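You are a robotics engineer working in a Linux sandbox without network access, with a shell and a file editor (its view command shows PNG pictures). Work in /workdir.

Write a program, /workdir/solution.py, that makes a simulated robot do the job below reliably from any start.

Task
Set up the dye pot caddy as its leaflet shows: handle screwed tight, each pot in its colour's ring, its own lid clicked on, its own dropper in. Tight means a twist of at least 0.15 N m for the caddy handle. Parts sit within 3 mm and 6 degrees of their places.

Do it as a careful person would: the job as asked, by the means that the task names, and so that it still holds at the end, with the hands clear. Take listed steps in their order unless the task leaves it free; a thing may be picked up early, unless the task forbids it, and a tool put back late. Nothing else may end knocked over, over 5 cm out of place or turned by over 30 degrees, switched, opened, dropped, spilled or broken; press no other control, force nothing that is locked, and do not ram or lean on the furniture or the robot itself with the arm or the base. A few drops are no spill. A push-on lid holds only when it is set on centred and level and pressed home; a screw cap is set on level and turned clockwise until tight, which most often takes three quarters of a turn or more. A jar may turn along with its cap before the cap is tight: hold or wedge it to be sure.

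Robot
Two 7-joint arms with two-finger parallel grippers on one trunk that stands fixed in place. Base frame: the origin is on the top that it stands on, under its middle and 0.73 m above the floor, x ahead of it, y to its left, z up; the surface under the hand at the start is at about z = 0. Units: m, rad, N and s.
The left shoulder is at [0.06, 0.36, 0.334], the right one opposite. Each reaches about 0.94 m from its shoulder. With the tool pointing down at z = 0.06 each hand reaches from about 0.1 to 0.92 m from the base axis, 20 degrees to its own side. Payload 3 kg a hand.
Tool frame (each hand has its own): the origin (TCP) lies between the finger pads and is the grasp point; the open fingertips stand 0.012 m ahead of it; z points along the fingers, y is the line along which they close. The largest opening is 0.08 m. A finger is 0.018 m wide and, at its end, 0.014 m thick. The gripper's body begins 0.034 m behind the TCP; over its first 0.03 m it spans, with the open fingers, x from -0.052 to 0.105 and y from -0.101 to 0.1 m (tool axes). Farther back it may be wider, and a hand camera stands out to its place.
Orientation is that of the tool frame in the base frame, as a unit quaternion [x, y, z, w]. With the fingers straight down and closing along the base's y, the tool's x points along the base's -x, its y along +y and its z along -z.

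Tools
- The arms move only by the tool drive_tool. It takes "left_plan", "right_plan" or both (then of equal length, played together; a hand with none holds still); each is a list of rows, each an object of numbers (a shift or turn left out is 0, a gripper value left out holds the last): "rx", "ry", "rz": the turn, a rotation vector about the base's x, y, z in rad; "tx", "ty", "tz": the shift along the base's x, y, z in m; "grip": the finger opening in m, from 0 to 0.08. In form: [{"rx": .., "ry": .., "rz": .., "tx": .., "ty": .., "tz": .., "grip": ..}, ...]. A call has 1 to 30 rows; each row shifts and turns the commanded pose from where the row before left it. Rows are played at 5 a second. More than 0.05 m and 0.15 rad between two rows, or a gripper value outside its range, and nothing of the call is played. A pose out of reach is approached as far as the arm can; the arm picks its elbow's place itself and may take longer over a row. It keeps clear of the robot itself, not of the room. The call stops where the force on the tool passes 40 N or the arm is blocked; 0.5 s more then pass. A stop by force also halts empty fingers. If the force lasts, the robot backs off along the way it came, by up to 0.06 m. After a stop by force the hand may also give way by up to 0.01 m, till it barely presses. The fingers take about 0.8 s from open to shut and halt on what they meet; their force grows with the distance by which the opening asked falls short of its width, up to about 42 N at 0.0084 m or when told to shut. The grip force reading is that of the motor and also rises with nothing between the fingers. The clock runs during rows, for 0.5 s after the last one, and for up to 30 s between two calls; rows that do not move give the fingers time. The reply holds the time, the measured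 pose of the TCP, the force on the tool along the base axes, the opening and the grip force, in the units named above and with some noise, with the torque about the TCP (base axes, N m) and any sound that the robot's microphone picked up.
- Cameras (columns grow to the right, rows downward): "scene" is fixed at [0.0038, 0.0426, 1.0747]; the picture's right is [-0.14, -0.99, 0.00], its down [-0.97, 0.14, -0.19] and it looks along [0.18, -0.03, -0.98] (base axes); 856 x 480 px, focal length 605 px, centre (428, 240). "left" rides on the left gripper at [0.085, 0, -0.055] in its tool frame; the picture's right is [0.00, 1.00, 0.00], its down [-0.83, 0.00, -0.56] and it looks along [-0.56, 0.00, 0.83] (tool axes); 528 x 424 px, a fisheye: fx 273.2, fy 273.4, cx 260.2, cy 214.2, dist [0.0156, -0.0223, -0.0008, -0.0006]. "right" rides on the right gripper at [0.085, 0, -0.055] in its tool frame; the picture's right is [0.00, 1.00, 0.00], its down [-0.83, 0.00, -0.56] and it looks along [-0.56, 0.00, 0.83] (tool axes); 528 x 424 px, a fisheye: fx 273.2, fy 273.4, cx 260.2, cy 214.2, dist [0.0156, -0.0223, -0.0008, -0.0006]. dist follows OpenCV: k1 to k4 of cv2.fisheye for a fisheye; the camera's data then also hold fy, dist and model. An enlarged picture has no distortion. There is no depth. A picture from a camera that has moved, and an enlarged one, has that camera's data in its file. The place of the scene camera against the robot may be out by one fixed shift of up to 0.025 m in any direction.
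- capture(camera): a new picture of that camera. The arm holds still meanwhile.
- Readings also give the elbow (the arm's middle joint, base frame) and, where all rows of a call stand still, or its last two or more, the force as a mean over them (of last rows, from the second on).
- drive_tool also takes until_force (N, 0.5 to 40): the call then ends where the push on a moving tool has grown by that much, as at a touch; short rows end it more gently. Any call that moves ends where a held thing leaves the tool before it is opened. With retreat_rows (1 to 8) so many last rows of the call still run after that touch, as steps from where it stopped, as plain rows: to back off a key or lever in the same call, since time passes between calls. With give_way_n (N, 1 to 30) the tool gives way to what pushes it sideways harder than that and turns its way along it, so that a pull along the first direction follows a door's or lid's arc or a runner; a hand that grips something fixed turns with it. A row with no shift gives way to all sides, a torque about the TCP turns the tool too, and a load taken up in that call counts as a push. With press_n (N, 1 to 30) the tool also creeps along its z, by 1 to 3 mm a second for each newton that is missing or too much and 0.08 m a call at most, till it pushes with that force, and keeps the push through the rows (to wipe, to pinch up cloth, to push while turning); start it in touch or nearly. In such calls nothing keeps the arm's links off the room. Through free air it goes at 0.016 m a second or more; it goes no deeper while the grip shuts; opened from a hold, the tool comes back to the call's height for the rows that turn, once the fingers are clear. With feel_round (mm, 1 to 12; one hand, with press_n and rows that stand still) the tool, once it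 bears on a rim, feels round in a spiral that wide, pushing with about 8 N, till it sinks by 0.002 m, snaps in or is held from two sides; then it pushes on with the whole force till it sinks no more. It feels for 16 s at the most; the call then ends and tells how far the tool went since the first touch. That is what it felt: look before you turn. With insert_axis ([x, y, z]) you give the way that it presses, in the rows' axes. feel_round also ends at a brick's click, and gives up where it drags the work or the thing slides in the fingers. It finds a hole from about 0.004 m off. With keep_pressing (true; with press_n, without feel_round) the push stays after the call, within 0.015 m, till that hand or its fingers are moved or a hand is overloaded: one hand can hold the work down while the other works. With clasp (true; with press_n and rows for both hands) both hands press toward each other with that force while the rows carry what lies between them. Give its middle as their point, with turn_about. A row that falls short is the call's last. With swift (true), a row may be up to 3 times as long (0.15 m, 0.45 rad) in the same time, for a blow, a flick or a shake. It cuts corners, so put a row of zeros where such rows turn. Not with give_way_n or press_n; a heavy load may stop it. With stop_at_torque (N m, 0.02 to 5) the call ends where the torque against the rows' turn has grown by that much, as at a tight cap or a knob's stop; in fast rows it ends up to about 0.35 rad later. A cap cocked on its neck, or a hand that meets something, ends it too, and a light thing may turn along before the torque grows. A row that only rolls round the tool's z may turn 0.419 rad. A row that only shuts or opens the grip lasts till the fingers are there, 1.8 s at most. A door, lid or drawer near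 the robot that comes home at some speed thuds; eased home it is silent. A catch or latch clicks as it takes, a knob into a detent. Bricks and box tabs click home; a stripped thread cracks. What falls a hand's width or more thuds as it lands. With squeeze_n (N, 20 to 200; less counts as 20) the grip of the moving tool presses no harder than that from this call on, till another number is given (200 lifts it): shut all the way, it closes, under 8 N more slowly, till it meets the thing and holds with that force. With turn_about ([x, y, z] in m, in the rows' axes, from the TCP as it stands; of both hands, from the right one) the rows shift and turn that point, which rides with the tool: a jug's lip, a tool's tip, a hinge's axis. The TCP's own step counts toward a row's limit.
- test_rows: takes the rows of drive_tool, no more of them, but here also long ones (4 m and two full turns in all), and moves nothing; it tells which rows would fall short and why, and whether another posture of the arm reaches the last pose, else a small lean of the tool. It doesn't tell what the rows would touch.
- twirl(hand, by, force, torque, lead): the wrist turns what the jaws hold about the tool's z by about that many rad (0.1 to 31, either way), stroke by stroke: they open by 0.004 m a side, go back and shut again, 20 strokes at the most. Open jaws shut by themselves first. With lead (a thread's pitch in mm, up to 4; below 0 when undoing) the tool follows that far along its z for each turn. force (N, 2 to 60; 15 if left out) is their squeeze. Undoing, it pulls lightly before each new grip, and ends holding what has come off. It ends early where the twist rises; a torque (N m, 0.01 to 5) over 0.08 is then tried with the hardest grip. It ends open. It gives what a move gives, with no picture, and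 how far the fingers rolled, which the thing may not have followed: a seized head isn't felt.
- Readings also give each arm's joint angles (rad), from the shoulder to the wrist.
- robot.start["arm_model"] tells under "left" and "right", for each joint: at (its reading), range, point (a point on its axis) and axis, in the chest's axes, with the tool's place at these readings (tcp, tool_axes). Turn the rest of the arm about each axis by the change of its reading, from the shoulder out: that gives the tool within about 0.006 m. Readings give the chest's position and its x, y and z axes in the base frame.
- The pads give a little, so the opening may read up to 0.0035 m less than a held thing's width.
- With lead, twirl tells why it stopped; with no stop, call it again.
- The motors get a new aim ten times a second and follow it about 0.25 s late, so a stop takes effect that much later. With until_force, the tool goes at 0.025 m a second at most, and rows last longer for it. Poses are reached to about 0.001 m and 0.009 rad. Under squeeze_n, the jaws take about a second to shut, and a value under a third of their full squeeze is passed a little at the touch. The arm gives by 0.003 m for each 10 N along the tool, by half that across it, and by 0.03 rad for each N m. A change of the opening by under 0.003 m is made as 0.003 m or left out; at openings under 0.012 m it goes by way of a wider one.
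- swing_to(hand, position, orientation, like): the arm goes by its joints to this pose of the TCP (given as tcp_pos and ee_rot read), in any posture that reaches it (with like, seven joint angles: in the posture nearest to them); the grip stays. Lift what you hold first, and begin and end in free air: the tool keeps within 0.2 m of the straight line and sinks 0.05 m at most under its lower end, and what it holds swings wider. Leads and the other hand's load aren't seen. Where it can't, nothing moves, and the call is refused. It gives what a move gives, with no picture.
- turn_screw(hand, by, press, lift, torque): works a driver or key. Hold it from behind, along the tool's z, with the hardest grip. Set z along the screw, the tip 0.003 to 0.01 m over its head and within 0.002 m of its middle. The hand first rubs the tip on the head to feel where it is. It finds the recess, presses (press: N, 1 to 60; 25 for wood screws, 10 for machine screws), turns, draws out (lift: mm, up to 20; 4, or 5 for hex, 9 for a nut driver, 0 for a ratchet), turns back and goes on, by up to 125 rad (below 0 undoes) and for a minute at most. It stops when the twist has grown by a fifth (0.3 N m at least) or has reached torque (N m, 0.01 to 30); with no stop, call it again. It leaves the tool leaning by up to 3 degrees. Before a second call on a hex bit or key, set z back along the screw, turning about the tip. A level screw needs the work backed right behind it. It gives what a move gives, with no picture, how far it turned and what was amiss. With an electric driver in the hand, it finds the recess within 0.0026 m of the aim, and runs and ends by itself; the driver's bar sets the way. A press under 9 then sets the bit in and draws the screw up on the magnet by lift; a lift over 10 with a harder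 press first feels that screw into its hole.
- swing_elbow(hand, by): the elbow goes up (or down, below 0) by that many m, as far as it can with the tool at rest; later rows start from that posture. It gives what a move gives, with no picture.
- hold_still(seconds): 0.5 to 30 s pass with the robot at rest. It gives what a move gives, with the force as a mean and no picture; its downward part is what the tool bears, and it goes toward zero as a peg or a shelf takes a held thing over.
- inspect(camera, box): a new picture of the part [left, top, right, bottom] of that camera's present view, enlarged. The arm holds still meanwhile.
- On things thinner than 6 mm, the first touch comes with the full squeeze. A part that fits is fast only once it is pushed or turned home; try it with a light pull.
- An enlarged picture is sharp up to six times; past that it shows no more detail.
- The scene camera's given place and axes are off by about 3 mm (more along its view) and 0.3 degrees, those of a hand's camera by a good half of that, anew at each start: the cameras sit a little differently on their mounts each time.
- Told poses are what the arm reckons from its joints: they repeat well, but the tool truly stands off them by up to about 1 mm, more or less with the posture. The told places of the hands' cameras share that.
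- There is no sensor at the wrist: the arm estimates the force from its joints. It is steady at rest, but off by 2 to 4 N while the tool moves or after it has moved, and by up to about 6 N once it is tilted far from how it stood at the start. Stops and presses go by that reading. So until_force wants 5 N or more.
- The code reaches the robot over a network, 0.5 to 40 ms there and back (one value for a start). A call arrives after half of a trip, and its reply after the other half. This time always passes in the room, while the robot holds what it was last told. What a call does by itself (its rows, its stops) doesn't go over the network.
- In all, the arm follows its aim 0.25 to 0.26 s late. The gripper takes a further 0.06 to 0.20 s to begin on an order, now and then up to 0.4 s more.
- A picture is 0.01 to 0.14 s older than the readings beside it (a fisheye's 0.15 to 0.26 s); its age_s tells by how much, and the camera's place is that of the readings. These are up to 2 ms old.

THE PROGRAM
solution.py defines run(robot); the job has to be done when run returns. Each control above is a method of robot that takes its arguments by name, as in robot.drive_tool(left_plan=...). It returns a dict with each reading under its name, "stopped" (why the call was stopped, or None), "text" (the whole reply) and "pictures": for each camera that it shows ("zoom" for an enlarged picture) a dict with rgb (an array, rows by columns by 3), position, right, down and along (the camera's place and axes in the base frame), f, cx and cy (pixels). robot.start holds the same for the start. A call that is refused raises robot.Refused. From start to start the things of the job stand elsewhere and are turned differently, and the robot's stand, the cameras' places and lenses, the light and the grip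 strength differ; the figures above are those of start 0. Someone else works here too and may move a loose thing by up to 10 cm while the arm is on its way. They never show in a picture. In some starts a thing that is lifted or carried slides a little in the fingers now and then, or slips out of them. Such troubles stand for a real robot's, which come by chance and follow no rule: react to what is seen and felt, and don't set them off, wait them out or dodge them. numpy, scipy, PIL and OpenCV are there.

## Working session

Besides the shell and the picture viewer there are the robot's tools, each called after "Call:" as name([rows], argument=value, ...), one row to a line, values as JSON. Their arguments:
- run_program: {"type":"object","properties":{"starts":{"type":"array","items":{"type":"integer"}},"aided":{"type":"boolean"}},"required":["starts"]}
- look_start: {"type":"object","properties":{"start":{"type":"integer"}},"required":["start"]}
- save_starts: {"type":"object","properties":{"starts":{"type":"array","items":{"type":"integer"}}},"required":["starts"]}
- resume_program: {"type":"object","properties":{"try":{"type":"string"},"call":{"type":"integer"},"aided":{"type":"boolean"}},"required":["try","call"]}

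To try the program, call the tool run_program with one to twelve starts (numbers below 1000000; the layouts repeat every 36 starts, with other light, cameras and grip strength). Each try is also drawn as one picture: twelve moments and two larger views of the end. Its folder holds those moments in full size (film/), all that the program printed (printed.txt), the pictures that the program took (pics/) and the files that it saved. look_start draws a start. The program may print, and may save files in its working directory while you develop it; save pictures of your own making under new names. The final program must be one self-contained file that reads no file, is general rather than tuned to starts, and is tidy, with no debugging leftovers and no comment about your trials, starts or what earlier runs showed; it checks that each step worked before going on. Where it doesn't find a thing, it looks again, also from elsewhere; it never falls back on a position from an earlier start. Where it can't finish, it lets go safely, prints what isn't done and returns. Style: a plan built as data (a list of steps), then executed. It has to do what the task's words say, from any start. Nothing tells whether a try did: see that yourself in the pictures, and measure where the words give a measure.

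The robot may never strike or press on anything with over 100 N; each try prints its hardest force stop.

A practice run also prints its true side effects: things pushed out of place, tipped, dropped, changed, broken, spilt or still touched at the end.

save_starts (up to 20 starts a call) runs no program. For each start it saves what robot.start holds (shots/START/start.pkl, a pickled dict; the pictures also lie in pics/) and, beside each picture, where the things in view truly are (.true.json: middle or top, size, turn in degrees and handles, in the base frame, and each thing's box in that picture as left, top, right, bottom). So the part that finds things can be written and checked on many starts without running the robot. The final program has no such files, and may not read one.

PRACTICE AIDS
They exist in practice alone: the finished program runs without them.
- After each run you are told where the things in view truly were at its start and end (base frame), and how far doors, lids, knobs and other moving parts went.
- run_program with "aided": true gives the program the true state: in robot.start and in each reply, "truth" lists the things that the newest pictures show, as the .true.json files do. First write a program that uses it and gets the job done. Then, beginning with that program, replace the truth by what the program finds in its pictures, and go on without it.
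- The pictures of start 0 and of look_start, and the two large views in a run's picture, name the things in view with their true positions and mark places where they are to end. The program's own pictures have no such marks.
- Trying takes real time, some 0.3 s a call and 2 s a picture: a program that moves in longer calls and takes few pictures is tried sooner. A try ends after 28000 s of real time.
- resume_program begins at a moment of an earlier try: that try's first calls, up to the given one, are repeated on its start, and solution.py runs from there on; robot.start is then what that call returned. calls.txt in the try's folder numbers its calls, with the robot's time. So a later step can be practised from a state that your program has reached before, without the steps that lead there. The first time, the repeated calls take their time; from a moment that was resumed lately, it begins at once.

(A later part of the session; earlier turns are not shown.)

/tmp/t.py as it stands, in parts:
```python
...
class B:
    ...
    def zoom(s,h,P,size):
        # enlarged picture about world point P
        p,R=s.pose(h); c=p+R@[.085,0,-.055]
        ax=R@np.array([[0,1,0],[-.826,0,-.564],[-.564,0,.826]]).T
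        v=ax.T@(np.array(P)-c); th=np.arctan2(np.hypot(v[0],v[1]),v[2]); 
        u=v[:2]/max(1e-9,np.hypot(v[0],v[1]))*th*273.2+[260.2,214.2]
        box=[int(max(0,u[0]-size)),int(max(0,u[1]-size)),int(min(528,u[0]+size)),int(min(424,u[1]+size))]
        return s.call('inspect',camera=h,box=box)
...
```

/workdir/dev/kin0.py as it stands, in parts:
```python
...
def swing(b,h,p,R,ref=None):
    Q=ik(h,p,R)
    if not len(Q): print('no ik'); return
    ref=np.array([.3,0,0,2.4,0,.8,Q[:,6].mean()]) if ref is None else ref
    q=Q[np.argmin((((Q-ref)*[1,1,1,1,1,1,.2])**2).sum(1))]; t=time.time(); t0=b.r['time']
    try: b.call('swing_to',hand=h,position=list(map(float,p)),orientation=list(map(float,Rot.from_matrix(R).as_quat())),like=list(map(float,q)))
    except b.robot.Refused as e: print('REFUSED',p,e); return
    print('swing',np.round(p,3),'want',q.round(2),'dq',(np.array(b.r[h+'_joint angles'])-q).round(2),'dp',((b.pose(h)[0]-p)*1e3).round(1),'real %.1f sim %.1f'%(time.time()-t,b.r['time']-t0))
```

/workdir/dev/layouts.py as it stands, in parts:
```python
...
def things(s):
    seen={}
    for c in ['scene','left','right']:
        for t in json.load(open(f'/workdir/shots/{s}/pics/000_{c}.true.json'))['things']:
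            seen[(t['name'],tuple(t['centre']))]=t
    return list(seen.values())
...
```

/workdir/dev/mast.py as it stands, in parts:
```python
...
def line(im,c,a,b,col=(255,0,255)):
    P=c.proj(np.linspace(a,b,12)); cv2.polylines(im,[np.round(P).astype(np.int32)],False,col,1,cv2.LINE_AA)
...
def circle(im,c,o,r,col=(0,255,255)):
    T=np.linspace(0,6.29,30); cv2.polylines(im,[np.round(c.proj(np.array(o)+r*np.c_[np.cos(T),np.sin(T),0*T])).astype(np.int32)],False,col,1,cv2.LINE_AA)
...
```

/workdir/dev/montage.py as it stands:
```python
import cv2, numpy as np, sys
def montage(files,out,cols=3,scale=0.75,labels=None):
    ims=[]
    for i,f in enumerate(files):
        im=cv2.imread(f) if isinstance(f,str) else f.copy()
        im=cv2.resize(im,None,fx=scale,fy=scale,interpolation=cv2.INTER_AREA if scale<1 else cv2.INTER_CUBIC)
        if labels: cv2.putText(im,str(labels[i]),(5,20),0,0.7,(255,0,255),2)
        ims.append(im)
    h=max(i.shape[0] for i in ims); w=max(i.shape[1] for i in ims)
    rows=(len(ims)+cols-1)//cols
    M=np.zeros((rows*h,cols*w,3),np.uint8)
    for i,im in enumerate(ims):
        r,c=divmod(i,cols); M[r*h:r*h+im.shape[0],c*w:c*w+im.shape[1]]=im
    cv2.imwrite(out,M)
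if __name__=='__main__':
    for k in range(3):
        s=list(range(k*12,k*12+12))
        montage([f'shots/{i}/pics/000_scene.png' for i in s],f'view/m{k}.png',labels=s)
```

```bash
cd /workdir
python - <<'E'
import sys
sys.path.insert(0,'dev')
from layouts import things
import numpy as np, collections
D=collections.defaultdict(list)
for s in range(36):
    T=things(s); L=[t for t in T if t['name']=='dye pot caddy leaflet'][0]
    for t in T:
        if t['name'] not in('dye pot','pot lid','dropper','dye pot caddy leaflet'): D[t['name']].append(np.r_[np.array(t['centre'][:2])-L['centre'][:2],t['size'],t['yaw']])
for k,v in D.items():
    v=np.array(v); print(k,len(v),'dx %.2f..%.2f dy %.2f..%.2f'%(v[:,0].min(),v[:,0].max(),v[:,1].min(),v[:,1].max()),v[0,2:5],'yaw',v[:,5].min(),v[:,5].max())
E
```

```text
pot caddy 36 dx -0.42..-0.22 dy -0.10..0.13 [0.196 0.196 0.038] yaw -178.0 172.0
caddy handle 36 dx -0.47..-0.04 dy -0.36..-0.02 [0.044 0.044 0.134] yaw -155.0 180.0
dropper block 36 dx -0.28..-0.15 dy 0.14..0.36 [0.19 0.05 0.04] yaw -123.0 -60.0
plunger 3 dx -0.20..-0.15 dy -0.55..-0.49 [0.035 0.035 0.125] yaw 90.0 90.0
white two-by-three brick 3 dx -0.27..-0.24 dy 0.58..0.68 [0.048 0.032 0.023] yaw 88.0 88.0
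```

```bash
cd /workdir; cat > /tmp/col.py <<'E'
import sys,glob,cv2,numpy as np
sys.path.insert(0,'dev')
H=np.zeros((360,200))
for s in (0,1,3,7,9,10,11,13,15,19,21,29):
    for f in sorted(x for x in glob.glob(f'runs/013_start{s}/pics/*.png') if '000_' not in x):
        im=cv2.GaussianBlur(cv2.imread(f)[...,::-1].astype(np.float32),(0,0),.8)
        px=im[:340].reshape(-1,3); px=px[(px.min(1)>50)]
        w=np.median(px/px.mean(1,keepdims=True),0)
        hsv=cv2.cvtColor(im/w,cv2.COLOR_RGB2HSV)
        g=np.hypot(cv2.Sobel(hsv[...,1],-1,1,0),cv2.Sobel(hsv[...,1],-1,0,1))
        m=(hsv[...,2]>25)&(g<.25)
        H+=np.histogram2d((hsv[...,0][m]+60)%360,hsv[...,1][m],[360,200],[[0,360],[0,1]])[0]
        if f.endswith('006_left.png'): print(s,w.round(2),np.median(px.mean(1)).round())
im=np.log1p(H.T[::-1]); im=cv2.applyColorMap((np.clip(im/8,0,1)*255).astype(np.uint8),cv2.COLORMAP_JET); im=cv2.resize(im,None,fx=4,fy=3,interpolation=0)
for h in range(-60,300,20): cv2.line(im,((h+60)*4,0),((h+60)*4,600),(255,255,255),1); cv2.putText(im,str(h),((h+60)*4+2,590),0,.5,(255,255,255))
for s in range(1,10): cv2.line(im,(0,600-s*60),(1440,600-s*60),(128,128,128),1); cv2.putText(im,str(s/10),(2,598-s*60),0,.5,(255,255,255))
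cv2.imwrite('view/t.png',im)
E
python /tmp/col.py
```

```text
0 [1.05 1.01 0.94] 171.0
1 [1.05 1.01 0.94] 160.0
3 [1.12 1.02 0.86] 145.0
7 [1.05 1.02 0.93] 177.0
9 [1.11 1.   0.89] 150.0
10 [1.07 1.   0.93] 132.0
11 [1.07 1.02 0.92] 133.0
13 [1.1  1.01 0.9 ] 157.0
15 [1.05 1.01 0.94] 135.0
19 [1.06 1.02 0.91] 168.0
21 [1.14 1.02 0.83] 164.0
29 [1.   1.02 0.99] 172.0
```

View /workdir/view/t.png

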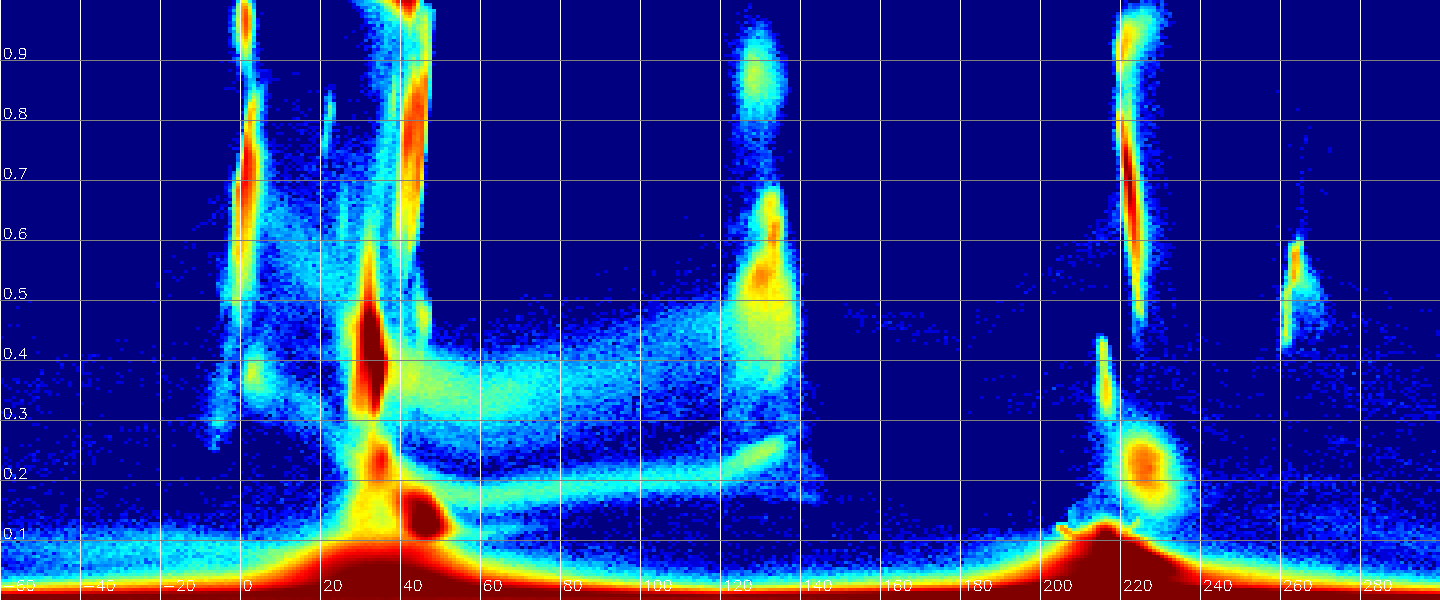

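```bash
cd /workdir; mkdir -p dev/parts; cat > dev/parts/10_head.py <<'E'
"""Set up the dye pot caddy: handle, pots, lids, droppers.

The hand cameras find every part by fitting its outline to the colours in the pictures. The moves
are planned against a model of the robot and of what stands on the table, and each step is checked
by touch, sound and sight before the next one begins. Units: m, rad, N; poses are 4 x 4 matrices.
"""
import heapq
import itertools
from dataclasses import dataclass
from functools import lru_cache

import cv2
import numpy as np
from scipy.spatial.transform import Rotation

HANDS = ('left', 'right')
COLOURS = ('red', 'yellow', 'green', 'blue')
UP = np.array([0., 0., 1.])
DEG = np.pi / 180


class Trouble(Exception):
    """Something did not go as planned; the step may be tried again."""


# ---------------------------------------------------------------------------------------- geometry

def about_y(angle):
    c, s, o = np.cos(angle), np.sin(angle), np.zeros(np.shape(angle))
    return np.stack([c, o, s, o, o + 1, o, -s, o, c], -1).reshape(np.shape(angle) + (3, 3))


def about_z(angle):
    c, s, o = np.cos(angle), np.sin(angle), np.zeros(np.shape(angle))
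    return np.stack([c, -s, o, s, c, o, o, o, o + 1], -1).reshape(np.shape(angle) + (3, 3))


def turn_by(vector):
    return Rotation.from_rotvec(vector).as_matrix()


def turn_between(a, b):
    """The rotation vector that takes the orientation of pose a to that of pose b."""
    return Rotation.from_matrix(b[:3, :3] @ a[:3, :3].T).as_rotvec()


def pose_of(point, axes=np.eye(3)):
    pose = np.eye(4)
    pose[:3, :3], pose[:3, 3] = axes, point
    return pose


def shifted(pose, shift):
    return pose_of(pose[:3, 3] + shift, pose[:3, :3])


def placed(pose, points):
    return np.asarray(points, float) @ pose[:3, :3].T + pose[:3, 3]


def length(vectors):
    return np.linalg.norm(vectors, axis=-1)


def heading(vector):
    return np.arctan2(vector[1], vector[0])


def lean_of(pose):
    return np.arccos(np.clip(pose[2, 2], -1, 1))


def ramp(values, low, high):
    return np.clip((values - low) / (high - low), 0, 1)


E
cat > dev/parts/20_things.py <<'E'
# -------------------------------------------------------------------------------------- the things

@dataclass(frozen=True)
class Kind:
    """A round part. Heights on the part count from its lower end."""
    profile: tuple      # (radius, height) of its coloured outline
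    grip: float         # height at which it is taken
    width: float        # finger gap when it is held there
    opening: float      # finger gap on the way to it
    squeeze: float
    stands: float       # height of its lower end where it waits
    lies: tuple         # height of its lower end and rise of its axis when on its side
    entry: float        # height of its lower end when it meets its place in the caddy
    seat: float         # the same when it is home


KINDS = {
    'handle': Kind(((.021, 0), (.022, .001), (.022, .008), (.0125, .016), (.011, .030), (.011, .100),
                    (.0125, .106), (.0185, .112), (.0185, .127), (.0165, .131), (.010, .134)),
                   .119, .0345, .060, 200, 0., (.022, -2 * DEG), .038, .024),
    'pot': Kind(((.0215, 0), (.023, .0015), (.023, .018), (.026, .050), (.0255, .058)),
                .046, .0496, .074, 25, 0., (.023, 4 * DEG), .024, .008),
    'lid': Kind(((.029, 0), (.029, .011), (.028, .012), (.009, .012), (.009, .022)),
                .0245, .0168, .040, 30, 0., None, .066, .057),
    'dropper': Kind(((.010, .061), (.010, .067), (.0088, .069), (.0105, .078), (.0105, .094),
                     (.008, .102), (.003, .106)),
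                    .085, .0205, .040, 20, .005, (.006, 3 * DEG), .079, .018),
}
BOARD_HALF, BOARD_TOP = .098, .024
RINGS = {'yellow': (.055, .055), 'blue': (.055, -.055), 'green': (-.055, -.055), 'red': (-.055, .055)}


def disc(radius, height=0.):
    return (radius, height - .0002), (radius, height)


# A model is a list of round pieces: (colour, profile, pose of the piece in the model).
RING = disc(.035, BOARD_TOP)
CADDY = [(colour, RING, pose_of([*place, 0])) for colour, place in RINGS.items()]

# The leaflet is a tent of card, known by the four lids of its view from above. Its origin is the
# middle of its front edge.
LEAFLET_HALF, LEAFLET_TOP, LEAFLET_LEAN, LEAFLET_DEPTH = .21, .265, 27 * DEG, .21
LEAFLET = [(colour, disc(.0165), pose_of([height * np.tan(LEAFLET_LEAN), across, height],
                                         about_y(LEAFLET_LEAN - np.pi / 2)))
           for colour, across, height in (('blue', -.165, .03), ('green', -.11, .03),
                                          ('yellow', -.165, .08), ('red', -.11, .08))]


@dataclass
class Part:
    kind: str
    colour: str
    pose: np.ndarray = None     # None while its place is not known
    home: bool = False          # it is in its place in the caddy

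    def __str__(self):
        return self.kind if self.kind == 'handle' else f'{self.colour} {self.kind}'

    @property
    def spec(self):
        return KINDS[self.kind]

    @property
    def model(self):
        return [(self.colour, self.spec.profile, np.eye(4))]


E
cat > dev/parts/30_vision.py <<'E'
# ------------------------------------------------------------------------------------------ vision

ROUND = np.stack([np.cos(np.arange(49) * np.pi / 24), np.sin(np.arange(49) * np.pi / 24)], -1)


def white_of(rgb):
    """The colour cast of a camera, from a picture that shows mostly table and gripper."""
    pixels = rgb.reshape(-1, 3).astype(float)
    pixels = pixels[pixels.min(1) > 40]
    for _ in range(2):
        tints = pixels / pixels.mean(1, keepdims=True)
        white = np.median(tints, 0)
        pixels = pixels[length(tints - white) < .1]
    return white


def colour_maps(rgb, white):
    """For each colour, how surely each pixel shows it, from 0 to 1."""
    smooth = cv2.GaussianBlur((rgb / white).astype(np.float32), (0, 0), .7)
    hue, sat, value = cv2.split(cv2.cvtColor(smooth, cv2.COLOR_RGB2HSV))
    sat = sat * value / (value + 3) * ramp(value, 12, 24)

    def near(middle, full, none):
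        return ramp(np.abs((hue - middle + 180) % 360 - 180), none, full)

    golden = ramp((hue - 37.5) / 5 + (sat - .55) / .25, -.5, .5)
    return {'red': near(0, 9, 21) * ramp(sat, .22, .48),
            'yellow': near(44, 12, 26) * ramp(sat, .28, .55) * golden,
            'green': near(131, 30, 60) * ramp(sat, .14, .38),
            'blue': near(222, 14, 30) * ramp(sat, .22, .46),
            'wood': near(32, 12, 20) * ramp(sat, .14, .30) * (1 - golden * ramp(sat, .28, .55))}


class Picture:
    """A picture of a hand camera, with the pose and the finger gap of that hand."""

    def __init__(self, data, white, tool, gap, eye_error=np.zeros(3)):
        self.eye = np.array(data['position']) + tool[:3, :3] @ eye_error
        self.axes = np.array([data['right'], data['down'], data['along']])
        self.focal = np.array([data['f'], data.get('fy') or data['f']])
        self.centre = np.array([data['cx'], data['cy']])
        self.dist = data.get('dist')
        self.size = np.array(data['rgb'].shape[1::-1])
        self.maps = colour_maps(data['rgb'], white)
        self.from_base, self.gap = np.linalg.inv(tool), gap

    def _bent(self, angle):
        return np.polyval([*self.dist[::-1], 1], angle ** 2)

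    def project(self, points):
        seen = (points - self.eye) @ self.axes.T
        if self.dist is None:
            return seen[..., :2] / np.maximum(seen[..., 2:], 1e-3) * self.focal + self.centre
        side = length(seen[..., :2])[..., None] + 1e-12
        angle = np.minimum(np.arctan2(side, seen[..., 2:]), 1.5)
        return seen[..., :2] / side * angle * self._bent(angle) * self.focal + self.centre

    def on_level(self, pixels, height):
        """Where the rays through these pixels meet a level plane."""
        flat = (pixels - self.centre) / self.focal
        if self.dist is not None:
            angle = side = length(flat)[..., None] + 1e-12
            for _ in range(4):
                angle = side / self._bent(angle)
            flat = flat / side * np.tan(np.minimum(angle, 1.5))
        rays = flat @ self.axes[:2] + self.axes[2]
        return self.eye + rays * (height - self.eye[2]) / np.minimum(rays[..., 2:], -1e-3)

    def shows(self, points):
        """Which points lie in the picture and not behind the hand's own body or fingers."""
        pixels = self.project(points)
        inside = ((pixels > 3) & (pixels < self.size - 4)).all(-1)
        eye = placed(self.from_base, self.eye)
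        rays = placed(self.from_base, points) - eye
        inside &= rays @ (self.from_base[:3, :3] @ self.axes[2]) > np.cos(1.03) * length(rays)
        inside &= rays[..., 2] > -.38 * rays[..., 0]
        for x in (.011, 0., -.011):
            share = (x - eye[0]) / np.minimum(rays[..., 0], -1e-6)
            _, y, z = np.moveaxis(eye + share[..., None] * rays, -1, 0)
            out = np.abs(y) - self.gap / 2
            inside &= ~((share < 1.03) & (z < .014) & (out > -.002) & (out < .018 - np.minimum(z, 0)))
        return inside

    def sample(self, image, pixels):
        grid = np.clip(pixels, -9, 9999).astype(np.float32)
        return cv2.remap(image, grid[..., 0], grid[..., 1], cv2.INTER_LINEAR, borderMode=cv2.BORDER_REPLICATE)

    def paint(self, mask, points, value=1):
        """Fill the convex outline of these points."""
        pixels = np.clip(self.project(points.reshape(-1, 3)), -4000, 4000)
        cv2.fillConvexPoly(mask, cv2.convexHull(np.int32(pixels * 16)), value, shift=4)

    def silhouette(self, model, pose):
        mask = np.zeros(self.size[::-1], np.uint8)
        for _, profile, offset in model:
            circles = placed(pose @ offset, surface(profile)[2])
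            for pair in zip(circles, circles[1:]):
                self.paint(mask, np.array(pair))
        return mask

    def blobs(self, colour):
        outlines, _ = cv2.findContours(np.uint8(self.maps[colour] > .5), cv2.RETR_EXTERNAL, cv2.CHAIN_APPROX_NONE)
        return [outline[:, 0].astype(float) for outline in outlines if len(outline) > 20]


@lru_cache(maxsize=None)
def surface(profile):
    """Points and normals of a round piece, as grids along and around it, and its circles."""
    def spun(rows):
        rows = np.array(rows)[:, None]
        return np.concatenate([rows[..., :1] * ROUND, rows[..., 1:] + 0 * ROUND[:, :1]], -1)

    points, normals = [profile[0]], [(0., -1.)]
    for a, b in zip(np.array(profile), np.array(profile[1:])):
        count = 2 + int(length(b - a) / .003)
        points += list(np.linspace(a, b, count))
        normals += [np.array([b[1] - a[1], a[0] - b[0]]) / length(b - a)] * count
    return spun(points + [profile[-1]]), spun(normals + [(0., 1.)]), spun(profile)


def outline(picture, model, pose):
    """For each piece: its colour, the points of its outline that the picture shows, their normals."""
    mask = None
    for colour, profile, offset in model:
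        frame = pose @ offset
        grid = np.concatenate([placed(frame, surface(profile)[0]), surface(profile)[1] @ frame[:3, :3].T], -1)
        facing = ((picture.eye - grid[..., :3]) * grid[..., 3:]).sum(-1)
        found = []
        for one, other in ((np.s_[:-1], np.s_[1:]), (np.s_[:, :-1], np.s_[:, 1:])):
            turns = facing[one] * facing[other] < 0
            share = (facing[one][turns] / (facing[one][turns] - facing[other][turns]))[:, None]
            found.append(grid[one][turns] * (1 - share) + grid[other][turns] * share)
        found = np.concatenate(found)
        found = found[picture.shows(found[:, :3])]
        if len(found):
            mask = picture.silhouette(model, pose) if mask is None else mask
            points, normals = found[:, :3], found[:, 3:] / length(found[:, 3:])[:, None]
            pixel = length(points - picture.eye)[:, None] / picture.focal[0]
            free = picture.sample(mask, picture.project(points + 2.5 * pixel * normals)[None])[0] == 0
            if free.any():
                yield colour, points[free], normals[free]


def edges(picture, model, pose, reach):
    """Look for the colour's edge across the outline. Gives points, normals, offsets, clearness."""
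    found = [np.zeros((0, 8))]
    for colour, points, normals in outline(picture, model, pose):
        span = np.maximum(reach, 3 * length(points - picture.eye) / picture.focal[0])
        steps = span[:, None] * np.linspace(-1, 1, 40)
        values = picture.sample(picture.maps[colour],
                                picture.project(points[:, None] + steps[..., None] * normals[:, None]))
        sums = np.cumsum(values - .5, 1)
        last = np.clip(sums.argmax(1), 2, 36)
        peak = sums[np.arange(len(last)), last]
        clear = peak / (last + 1) - (sums[:, -1] - peak) / (39 - last)
        found.append(np.c_[points, normals, span * (2 * last - 38) / 39, np.clip(clear, 0, 1)])
    found = np.concatenate(found)
    return found[:, :3], found[:, 3:6], found[:, 6], found[:, 7]


def agreement(picture, model, pose, slack=.001):
    """How much of the outline the picture bears out (0 to 1), and on how many points that rests."""
    _, _, offsets, clear = edges(picture, model, pose, 2.5 * slack)
    return (clear / (1 + (offsets / slack / 1.5) ** 4)).sum() / max(len(clear), 1), len(clear)


def fit(pictures, model, pose, spread, reaches, pivot=None):
    """Move a model till its outline lies on the edges in the pictures.

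    spread: how far it may be off in shift and turn (six numbers, or a 6 x 6 matrix of such ways).
    reaches: how far from the outline the edges are looked for, round by round.
    """
    ways = np.diag(spread) if np.ndim(spread) == 1 else spread
    pivot = pose[:3, 3] if pivot is None else pivot
    first, moved = pose, np.zeros(6)
    for reach in reaches:
        found = [edges(picture, model, pose, reach) for picture in pictures]
        points, normals, offsets, clear = (np.concatenate(column) for column in zip(*found))
        slopes = np.c_[normals, np.cross(points - pivot, normals)] @ ways
        wanted, weights = offsets + slopes @ moved, ramp(clear, .3, .8)
        for scale in (reach, reach / 2, reach / 4):
            weighted = slopes.T * weights / (1 + ((wanted - slopes @ moved) / scale) ** 2) ** 2 / (reach / 2) ** 2
            moved = np.linalg.solve(weighted @ slopes + np.eye(6), weighted @ wanted)
        shift, turn = (ways @ moved)[:3], turn_by((ways @ moved)[3:])
        pose = pose_of(pivot + shift + turn @ (first[:3, 3] - pivot), turn @ first[:3, :3])
    return pose


def patches(picture, piece, rest):
    """Patches of a piece's colour and size: where its middle would be, and their long direction."""
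    colour, profile, offset = piece
    radius, (low, high) = max(r for r, _ in profile), (profile[0][1], profile[-1][1])
    middle = placed(rest @ offset, UP * (low + high) / 2)
    for blob in picture.blobs(colour):
        points = picture.on_level(blob, middle[2])[:, :2]
        centre, sides, angle = cv2.minAreaRect(np.float32(points))
        if 1.1 * radius < min(sides) and .6 * (high - low) * lean_of(rest) / 1.6 < max(sides) < 4 * radius + 2 * (high - low):
            yield np.array(centre), angle * DEG + (np.pi / 2 if sides[1] > sides[0] else 0), middle[:2]


def guesses(picture, model, rest):
    """Poses in which a model could explain patches of the picture; rest is its pose at the origin."""
    def pose(centre, middle, yaw):
        return pose_of([*centre, 0], about_z(yaw)) @ shifted(rest, [*-middle, 0])

    found = [list(patches(picture, piece, rest)) for piece in model]
    if len(model) == 1:
        for centre, along, middle in found[0]:
            for yaw in (along, along + np.pi) if abs(rest[2, 2]) < .5 else (0.,):
                yield pose(centre, middle, yaw)
    for ones, others in itertools.combinations(found, 2):
        for (a, _, own_a), (b, _, own_b) in itertools.product(ones, others):
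            if abs(length(b - a) / length(own_b - own_a) - 1) < .12:
                yield pose((a + b) / 2, (own_a + own_b) / 2, heading(b - a) - heading(own_b - own_a))


def search(pictures, model, rest, allowed):
    """All poses of a model that the pictures bear out, each with the weight of the evidence."""
    spread = [.01, .01, .001, 0, 0, .15 if len(model) > 1 or abs(rest[2, 2]) < .5 else 0]
    found = []
    for picture in pictures:
        for guess in filter(allowed, guesses(picture, model, rest)):
            if any(np.abs(guess - pose)[:3, 3].max() < .006 and np.abs(guess - pose).max() < .2 for _, pose in found):
                continue
            pose = fit([picture], model, guess, spread, (.012, .006))
            if agreement(picture, model, pose, .0015)[0] > .4:
                pose = fit(pictures, model, pose, spread, (.008, .004))
                views = [agreement(view, model, pose, .0015) for view in pictures]
                most = max(30, *(count for _, count in views))
                found.append((sum(max(share - .4, -.1) * count / most for share, count in views), pose))
    return found


E
cat > dev/off.py <<'E'
# offline helpers: load parts as one module + survey pictures
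import glob, json, sys, types, cv2, numpy as np
sys.path.insert(0,'/workdir/dev')
from layouts import things
from montage import montage
def load(upto='99'):
    m=types.ModuleType('sol'); sys.modules['sol']=m
    src=''.join(open(f).read() for f in sorted(glob.glob('/workdir/dev/parts/*.py')) if f.split('/')[-1][:2]<=upto)
    open('/tmp/sol_src.py','w').write(src); exec(compile(src,'/tmp/sol_src.py','exec'),m.__dict__); return m
def raw(f):
    d=json.load(open(f[:-4]+'.json')); d['rgb']=cv2.imread(f)[...,::-1].copy(); return d
CAMAX=np.array([[0,1,0],[-.8255,0,-.5644],[-.5644,0,.8255]])
def tool_of(S,d):
    A=np.array([d['right'],d['down'],d['along']]); R=A.T@CAMAX; return S.pose_of(np.array(d['position'])-R@[.085,0,-.055],R)
def picture(S,f,hand=None,gap=.08,**k):
    hand=hand or ('left' if 'left' in f.split('/')[-1] else 'right'); d=raw(f)
    p=S.Picture(d,S.white_of(raw('/'.join(f.split('/')[:-1])+f'/000_{hand}.png')['rgb']),tool_of(S,d),gap,**k); p.rgb=d['rgb']; return p
SURV=(0,1,3,7,9,10,11,13,15,19,21,29)
def survey(S,s): return [picture(S,f) for f in sorted(glob.glob(f'/workdir/runs/013_start{s}/pics/*.png')) if '000_' not in f]
def draw(S,p,items,scale=1):
    im=cv2.resize(p.rgb[...,::-1].copy(),None,fx=scale,fy=scale,interpolation=cv2.INTER_CUBIC)
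    for model,pose in items:
        for c,X,N in S.outline(p,model,pose):
            for u in p.project(X): cv2.circle(im,tuple(np.int32(((u+.5)*scale-.5)*16)),int(16*max(.6,.4*scale)),(255,0,255),-1,cv2.LINE_AA,4)
    return im
E
cat > /tmp/t1.py <<'E'
import sys,time; sys.path.insert(0,'dev')
from off import *
S=load('30')
for s in SURV:
    P=survey(S,s); T=things(s); t0=time.time(); out=[]
    ok=lambda p: -.05<p[0,3]<.75 and abs(p[1,3])<.7
    f=sorted(S.search(P,S.CADDY,np.eye(4),ok),key=lambda x:-x[0]); t=[t for t in T if t['name']=='pot caddy'][0]
    out.append('caddy %.2f (%s) err %s %.1f'%(f[0][0],[round(x[0],2) for x in f[1:3]],((f[0][1][:2,3]-t['centre'][:2])*1e3).round(1),(np.degrees(S.heading(f[0][1][:,0]))-t['yaw']+180)%360-180))
    k=S.KINDS['handle']; f=sorted(S.search(P,S.Part('handle','wood').model,S.pose_of([0,0,k.lies[0]],S.about_y(np.pi/2-k.lies[1])),ok),key=lambda x:-x[0]); t=[t for t in T if t['name']=='caddy handle'][0]
    out.append('handle %.2f (%s) err %s %.1f'%(f[0][0],[round(float(x[0]),2) for x in f[1:3]],((S.placed(f[0][1],[0,0,.067])[:2]-t['centre'][:2])*1e3).round(1),(np.degrees(S.heading(f[0][1][:,2]))-t['yaw']+180)%360-180))
    print(s,*out)
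    for kind,name in(('pot','dye pot'),('lid','pot lid'),('dropper','dropper')):
        o=[]
        for c in S.COLOURS:
            f=sorted(S.search(P,S.Part(kind,c).model,S.pose_of([0,0,S.KINDS[kind].stands]),ok),key=lambda x:-x[0])
            if not f: o.append('none'); continue
            e=min(np.hypot(*(f[0][1][:2,3]-t['centre'][:2])) for t in T if t['name']==name)
            nx=[x[0] for x in f if S.length(x[1][:3,3]-f[0][1][:3,3])>.02]
            o.append('%.2f/%.2f e%.1f'%(f[0][0],nx[0] if nx else 0,e*1e3))
        print('    ',kind,*o,sep=' | ')
    print('     t',round(time.time()-t0,1))
E
python /tmp/t1.py
```

```text
0 caddy 1.39 ([]) err [ 0.4 -1.3] -0.2 handle 0.98 ([0.97, 0.96]) err [ 0.4 -3.7] 0.3
     | pot | 0.63/-0.02 e1.8 | 0.60/0.11 e1.5 | 0.27/-0.26 e4.2 | 1.07/-0.12 e1.4
     | lid | 0.94/-0.10 e0.9 | 1.25/0.09 e1.7 | 1.11/0.01 e0.7 | 0.96/-0.04 e1.6
     | dropper | 1.39/0.26 e2.1 | 0.68/0.13 e1.2 | 1.79/-0.03 e1.9 | 1.24/0.07 e1.2
     t 3.1
1 caddy 1.55 ([]) err [-0.1 -2.1] -0.3 handle 1.19 ([1.19, 0.49]) err [-0.5 -3.3] 0.8
     | pot | 1.02/-0.20 e1.5 | 0.84/-0.22 e0.5 | 0.58/0.04 e2.4 | 1.18/0.07 e0.8
     | lid | 1.39/-0.06 e1.2 | 1.77/0.03 e3.1 | 0.89/-0.09 e0.6 | 1.06/-0.07 e2.4
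     | dropper | 1.22/-0.01 e1.0 | 0.76/0.00 e1.5 | 1.40/-0.06 e1.1 | 1.42/0.05 e0.2
     t 2.7
3 caddy 1.35 ([]) err [-0.3 -1.7] 0.3 handle 1.11 ([1.1, 0.17]) err [-3.6 -1.2] -0.3
     | pot | 0.76/0.01 e2.6 | 1.27/-0.22 e2.5 | 0.38/0.09 e8.4 | 0.46/-0.23 e3.5
     | lid | 1.66/0.05 e3.0 | 1.07/-0.08 e125.1 | 1.40/0.09 e2.1 | 1.64/0.11 e2.6
     | dropper | 1.24/0.09 e2.1 | 1.63/0.02 e2.9 | 1.79/-0.11 e2.2 | 1.56/0.02 e1.7
     t 2.9
7 caddy 1.55 ([np.float64(1.55)]) err [-0.1 -0.4] -0.0 handle 0.90 ([0.04]) err [ 2.1 -2. ] -0.1
     | pot | 0.78/-0.37 e1.5 | 0.95/-0.25 e3.2 | 0.53/-0.15 e1.3 | 0.24/0.00 e0.2
     | lid | 1.68/0.01 e0.8 | 1.93/0.00 e2.8 | 1.18/-0.05 e1.7 | 0.69/-0.04 e3.4
     | dropper | 0.88/0.06 e0.7 | 0.82/0.00 e3.1 | 1.53/-0.16 e1.2 | 1.24/-0.05 e1.9
     t 2.6
9 caddy 1.82 ([]) err [-3.7 -1.7] -0.0 handle 1.79 ([0.47]) err [-2.9 -2.7] 0.4
     | pot | 1.66/-0.23 e3.7 | 0.46/-0.07 e4.5 | 0.54/-0.31 e3.2 | 0.74/-0.29 e4.8
     | lid | 1.11/-0.05 e4.0 | 0.94/0.25 e133.2 | 0.73/-0.14 e5.4 | 1.18/-0.05 e4.8
     | dropper | 1.04/0.32 e3.7 | 0.48/0.23 e6.6 | 1.38/-0.01 e4.7 | 1.15/-0.11 e4.2
     t 2.6
10 caddy 0.74 ([np.float64(0.5)]) err [-1.  -1.2] -0.3 handle 0.61 ([-0.01, -0.02]) err [-0.6 -2.8] 0.4
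     | pot | 0.69/0.00 e2.6 | 0.08/-0.14 e1.8 | -0.11/-0.32 e6.7 | 0.29/-0.02 e0.6
     | lid | 0.53/-0.13 e1.4 | 1.39/0.06 e3.0 | 0.23/0.14 e2.6 | 1.02/0.01 e2.4
     | dropper | 0.43/0.09 e1.9 | 0.71/-0.11 e3.8 | 0.61/-0.04 e2.6 | 0.63/0.33 e2.2
     t 3.2
11 caddy 1.42 ([np.float64(1.42)]) err [-1.8 -0.4] -0.2 handle 0.42 ([0.39, 0.35]) err [-0.5 -2.8] 0.4
     | pot | 0.54/-0.07 e2.2 | 0.91/-0.28 e1.7 | 0.16/-0.15 e1.8 | 0.15/0.03 e5.2
     | lid | 0.55/0.12 e2.4 | 0.66/0.01 e347.8 | 0.57/-0.09 e1.5 | 0.33/-0.02 e3.6
     | dropper | 1.09/0.13 e4.3 | 1.40/-0.03 e4.5 | 1.19/0.10 e3.6 | 1.37/0.10 e3.1
     t 3.0
13 caddy 1.68 ([]) err [ 1.  -0.5] -0.1 handle 1.05 ([0.24]) err [ 3.3 -0.4] -0.7
     | pot | 1.01/0.14 e2.5 | 1.02/-0.10 e0.3 | 0.41/-0.37 e2.9 | 0.50/-0.08 e0.5
     | lid | 1.16/-0.03 e0.9 | 1.34/-0.06 e1.2 | 1.58/-0.23 e0.6 | 1.42/0.07 e1.2
     | dropper | 0.99/0.12 e1.4 | 0.58/0.01 e2.3 | 1.52/-0.07 e1.7 | 0.99/-0.08 e0.3
     t 2.6
15 caddy 1.09 ([]) err [-0.   1.4] 0.6 handle 0.85 ([0.84, 0.56]) err [-2.1 -1.3] -0.2
     | pot | 0.64/-0.24 e0.8 | 0.63/-0.12 e2.5 | 0.27/-0.19 e336.9 | 0.77/-0.12 e2.9
     | lid | 1.51/-0.02 e1.4 | 0.75/-0.06 e113.9 | 0.38/0.07 e3.2 | 1.12/-0.14 e0.6
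     | dropper | 0.63/0.18 e2.2 | 0.40/-0.14 e1.9 | 1.03/-0.17 e2.3 | 0.98/-0.15 e3.5
     t 3.2
19 caddy 0.62 ([]) err [-0.5 -3.3] 0.1 handle 0.85 ([0.84, 0.08]) err [ 3.2 -1.1] 0.3
     | pot | 0.41/-0.23 e0.8 | 0.38/-0.20 e3.0 | 0.24/0.07 e2.5 | 0.16/0.00 e229.7
     | lid | 0.96/0.07 e2.2 | 0.89/-0.06 e1.9 | 0.49/0.12 e1.8 | 0.54/0.12 e1.5
     | dropper | 1.18/0.02 e3.3 | 0.60/0.07 e4.0 | 0.08/0.05 e5.2 | 0.79/0.02 e2.4
     t 2.4
21 caddy 1.67 ([np.float64(1.66), np.float64(1.66)]) err [-1.4 -0.4] 0.6 handle 0.86 ([0.78, 0.21]) err [ 0.  -3.1] 0.1
     | pot | 1.08/-0.14 e2.5 | 0.59/-0.01 e1.7 | 0.88/0.00 e2.3 | 0.52/-0.09 e3.5
     | lid | 1.13/-0.07 e2.0 | 1.28/0.11 e1.8 | 0.44/-0.10 e2.5 | 0.98/-0.00 e2.9
     | dropper | 1.04/0.16 e1.2 | 0.62/0.04 e3.7 | 1.38/-0.01 e0.7 | 0.99/0.34 e2.2
     t 2.8
29 caddy 1.82 ([]) err [-1.6 -0.5] -0.1 handle 1.67 ([1.67, 0.44]) err [-0.9 -0.3] -0.3
     | pot | 1.59/0.14 e1.9 | 0.80/-0.31 e2.0 | 0.70/-0.27 e1.2 | 0.49/-0.43 e2.3
     | lid | 1.10/-0.09 e1.9 | 1.87/-0.04 e2.2 | 1.06/-0.10 e2.1 | 0.82/0.11 e2.8
     | dropper | 1.08/0.12 e0.8 | 0.66/0.26 e1.8 | 1.87/-0.16 e1.9 | 1.10/-0.18 e0.7
     t 2.9
```

```bash
cd /workdir; cat > /tmp/t2.py <<'E'
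import sys,time; sys.path.insert(0,'dev')
from off import *
S=load('30'); ims=[]
for s,c in((10,'green'),(10,'yellow'),(11,'blue')):
    P=survey(S,s); m=S.Part('pot',c).model
    f=sorted(S.search(P,m,np.eye(4),lambda p:True),key=lambda x:-x[0]); pose=f[0][1]; row=[];row2=[]
    for p in P:
        u=np.int32(p.project(S.placed(pose,[0,0,.03]))); a=S.agreement(p,m,pose,.0015); print(s,c,u,np.round(a,2))
        cut=lambda im:cv2.warpAffine(im,np.float32([[1,0,-(u[0]-32)*4],[0,1,-(u[1]-32)*4]]),(256,256))
        row.append(cut(draw(S,p,[(m,pose)],4))); row2.append(cut(cv2.cvtColor(cv2.resize(np.uint8(p.maps[c]*255),None,fx=4,fy=4),cv2.COLOR_GRAY2BGR)))
    ims+=row+(row2 if c=='green' else [])
montage(ims,'view/t.png',cols=6,scale=1)
E
python /tmp/t2.py
```

```text
10 green [20 42] [0. 0.]
10 green [115 -56] [0. 0.]
10 green [ 94 110] [ 0.4 97. ]
10 green [355  -9] [ 0.37 18.  ]
10 green [161 -69] [0. 0.]
10 green [204  97] [ 0.27 99.  ]
10 yellow [316 256] [  0.62 103.  ]
10 yellow [469 205] [  0.4 101. ]
10 yellow [440 360] [0. 0.]
10 yellow [558 237] [0. 0.]
10 yellow [493 207] [  0.2 103. ]
10 yellow [502 338] [ 0.29 37.  ]
11 blue [-66 288] [0. 0.]
11 blue [-33 273] [0. 0.]
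11 blue [-41 356] [0. 0.]
11 blue [  2 334] [ 0.67 19.  ]
11 blue [-25 275] [0. 0.]
11 blue [-22 374] [0. 0.]
```

View /workdir/view/t.png

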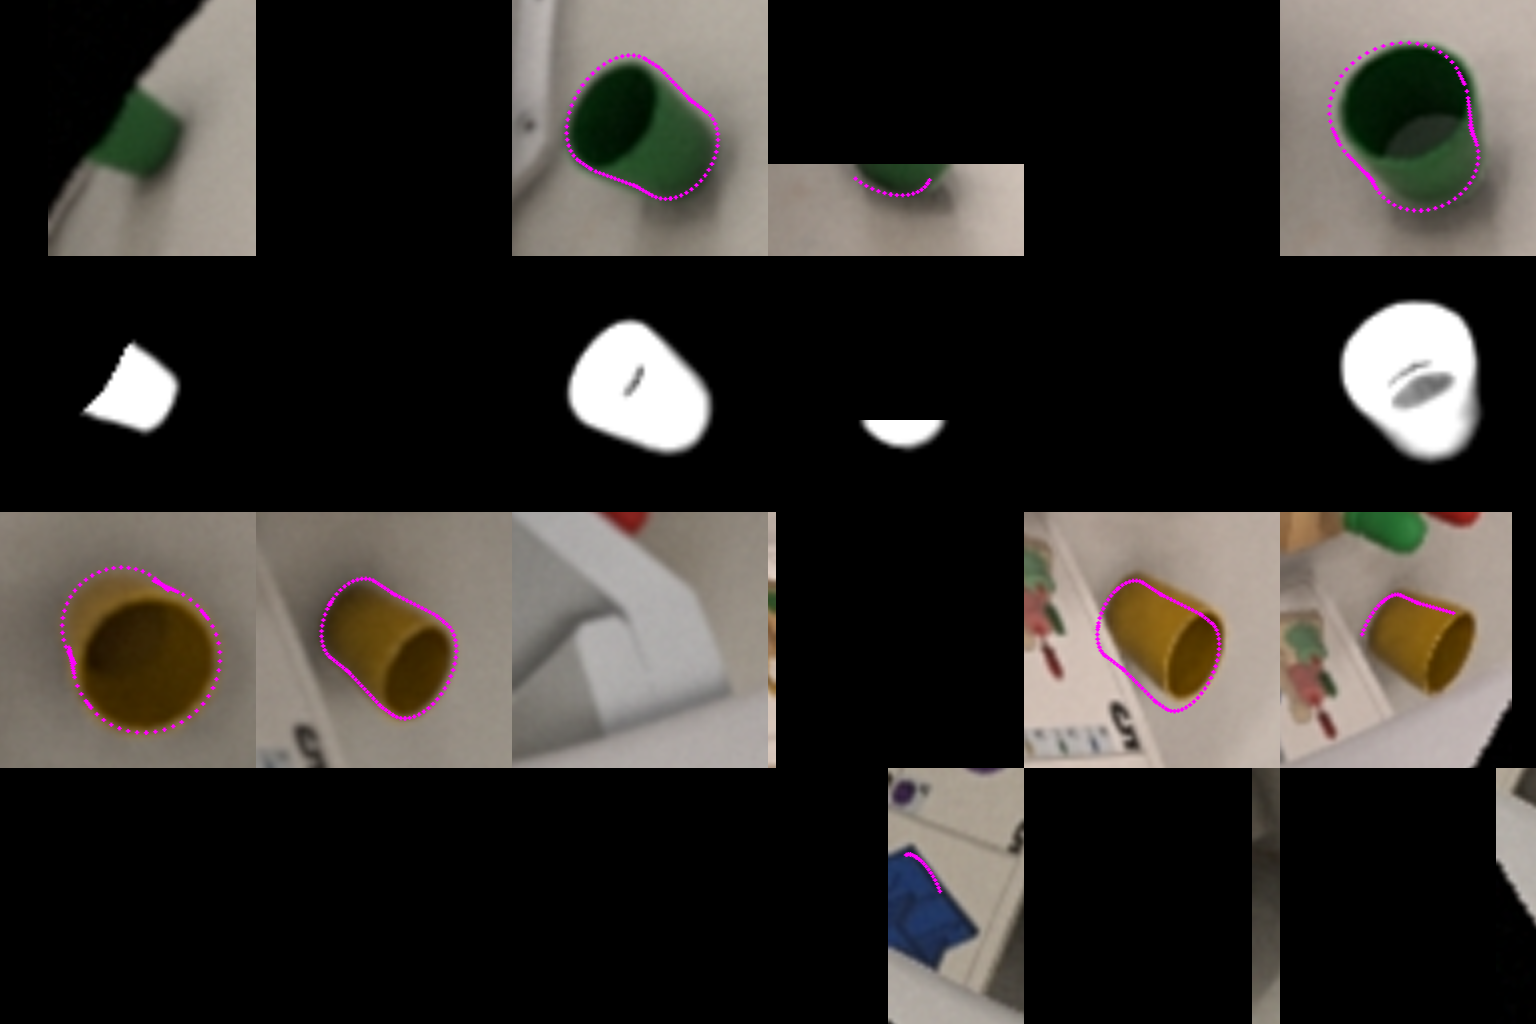

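```bash
cd /workdir; ls runs/015_start0/pics/*zoom.png runs/011_start0/pics/*zoom.png runs/008_start0/pics/*zoom.png runs/006_start0/pics/*zoom.png| sed 's/runs.//;s/_start0.pics//' | tr '\n' ' '; cat > /tmp/t3.py <<'E'
import sys,time; sys.path.insert(0,'dev')
from off import *
S=load('30'); ims=[]
np.set_printoptions(suppress=True,linewidth=200)
def go(f,hand,kind,c,p0,gap,spread=(.005,.005,.005,0,0,0)):
    p=picture(S,'runs/'+f+'_zoom.png',hand,gap); m=S.Part(kind,c).model
    pose=S.fit([p],m,S.pose_of(p0),spread,(.008,.004,.002,.001,.001))
    X,N,o,cl=S.edges(p,m,pose,.0012); L=S.placed(np.linalg.inv(pose),X); z=np.round(L[:,2]/.004)*4
    print(f,kind,(pose[:3,3]*1e3).round(1),(np.degrees(pose[:2,2])).round(1),'agree',np.round(S.agreement(p,m,pose,.0005),2),' '.join('%d:%.2f'%(k,1e3*np.median(o[(z==k)&(cl>.5)])) for k in np.unique(z[cl>.5])))
    ims.append(draw(S,p,[(m,pose)]))
f=sorted(glob.glob('runs/015_start0/pics/*zoom.png'))[0][5:-9]
go(f,'left','pot','blue',[.5,.42,0],.07)
go('015_start0/pics/019','left','lid','yellow',[.204,.041,0],.04)
go('015_start0/pics/024','left','lid','yellow',[.203,.041,0],.0168)
go('015_start0/pics/027','left','lid','yellow',[.203,.040,.175],.0168,(.005,.005,.005,.05,.05,0))
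go('015_start0/pics/032','left','lid','yellow',[.499,.419,.08],.0168,(.005,.005,.005,.05,.05,0))
go('015_start0/pics/052','left','lid','yellow',[.503,.419,.049],.04)
go('015_start0/pics/058','left','dropper','yellow',[.382,.314,.005],.04)
go('015_start0/pics/066','left','dropper','yellow',[.381,.314,.115],.0205,(.005,.005,.005,.05,.05,0))
go('015_start0/pics/070','left','lid','yellow',[.503,.419,.049],.0205)
go('015_start0/pics/070','left','dropper','yellow',[.501,.42,.085],.0205,(.005,.005,.005,.05,.05,0))
montage(ims,'view/t.png',cols=4,scale=.9)
E
python /tmp/t3.py
```

```text
006/004_zoom.png 006/008_zoom.png 006/009_zoom.png 006/012_zoom.png 006/017_zoom.png 006/021_zoom.png 006/025_zoom.png 006/031_zoom.png 006/033_zoom.png 008/028_zoom.png 008/030_zoom.png 011/091_zoom.png 011/103_zoom.png 015/014_zoom.png 015/019_zoom.png 015/024_zoom.png 015/027_zoom.png 015/032_zoom.png 015/035_zoom.png 015/038_zoom.png 015/047_zoom.png 015/052_zoom.png 015/058_zoom.png 015/062_zoom.png 015/066_zoom.png 015/070_zoom.png 015/074_zoom.png 015/078_zoom.png 015_start0/pics/014 pot [500.9 419.3   2.8] [0. 0.] agree [  0.53 101.  ] 0:-0.76 4:-0.52 8:-0.11 12:0.29 16:0.14 20:-0.07 24:-0.07 28:-0.07 32:-0.07 36:-0.26 40:-0.13 44:-0.10 48:0.00 52:0.44 56:0.06 60:0.43
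015_start0/pics/019 lid [205.6  39.2   1.7] [0. 0.] agree [ 0.81 59.  ] 0:-0.12 4:0.03 8:0.25 12:0.06
015_start0/pics/024 lid [205.5  39.3   1.2] [0. 0.] agree [ 0.7 36. ] 0:0.00 4:-0.46 8:0.15 12:0.06
015_start0/pics/027 lid [205.2  38.9 174.2] [-0.6  2.5] agree [ 0.65 37.  ] 0:-0.06 4:0.09 8:0.43 12:0.68
015_start0/pics/032 lid [498.8 418.2  81.7] [-0.7  0. ] agree [ 0.93 38.  ] 0:0.00 4:-0.06 8:0.06 12:0.06
015_start0/pics/052 lid [502.5 418.4  50.9] [0. 0.] agree [ 0.92 63.  ] 0:0.00 4:0.03 8:0.22 12:0.00
015_start0/pics/058 dropper [381.5 309.    9.6] [0. 0.] agree [ 0.9 93. ] 60:0.06 64:0.40 68:0.31 76:0.06 80:-0.37 84:-0.40 88:-0.34 92:-0.31 96:-0.06 100:0.00
015_start0/pics/066 dropper [382.  310.1 118.6] [-0.5 -0.8] agree [ 0.93 32.  ] 60:0.00 64:0.34 68:0.12 72:-0.25 96:0.12 100:0.06
015_start0/pics/070 lid [502.4 418.6  50.5] [0. 0.] agree [ 0.83 59.  ] 0:-0.06 4:0.22 8:0.31 12:0.00
015_start0/pics/070 dropper [498.3 419.5  87.8] [-0.6 -0.4] agree [ 0.94 33.  ] 60:0.00 64:0.06 68:0.03 72:0.06 76:-0.06
```

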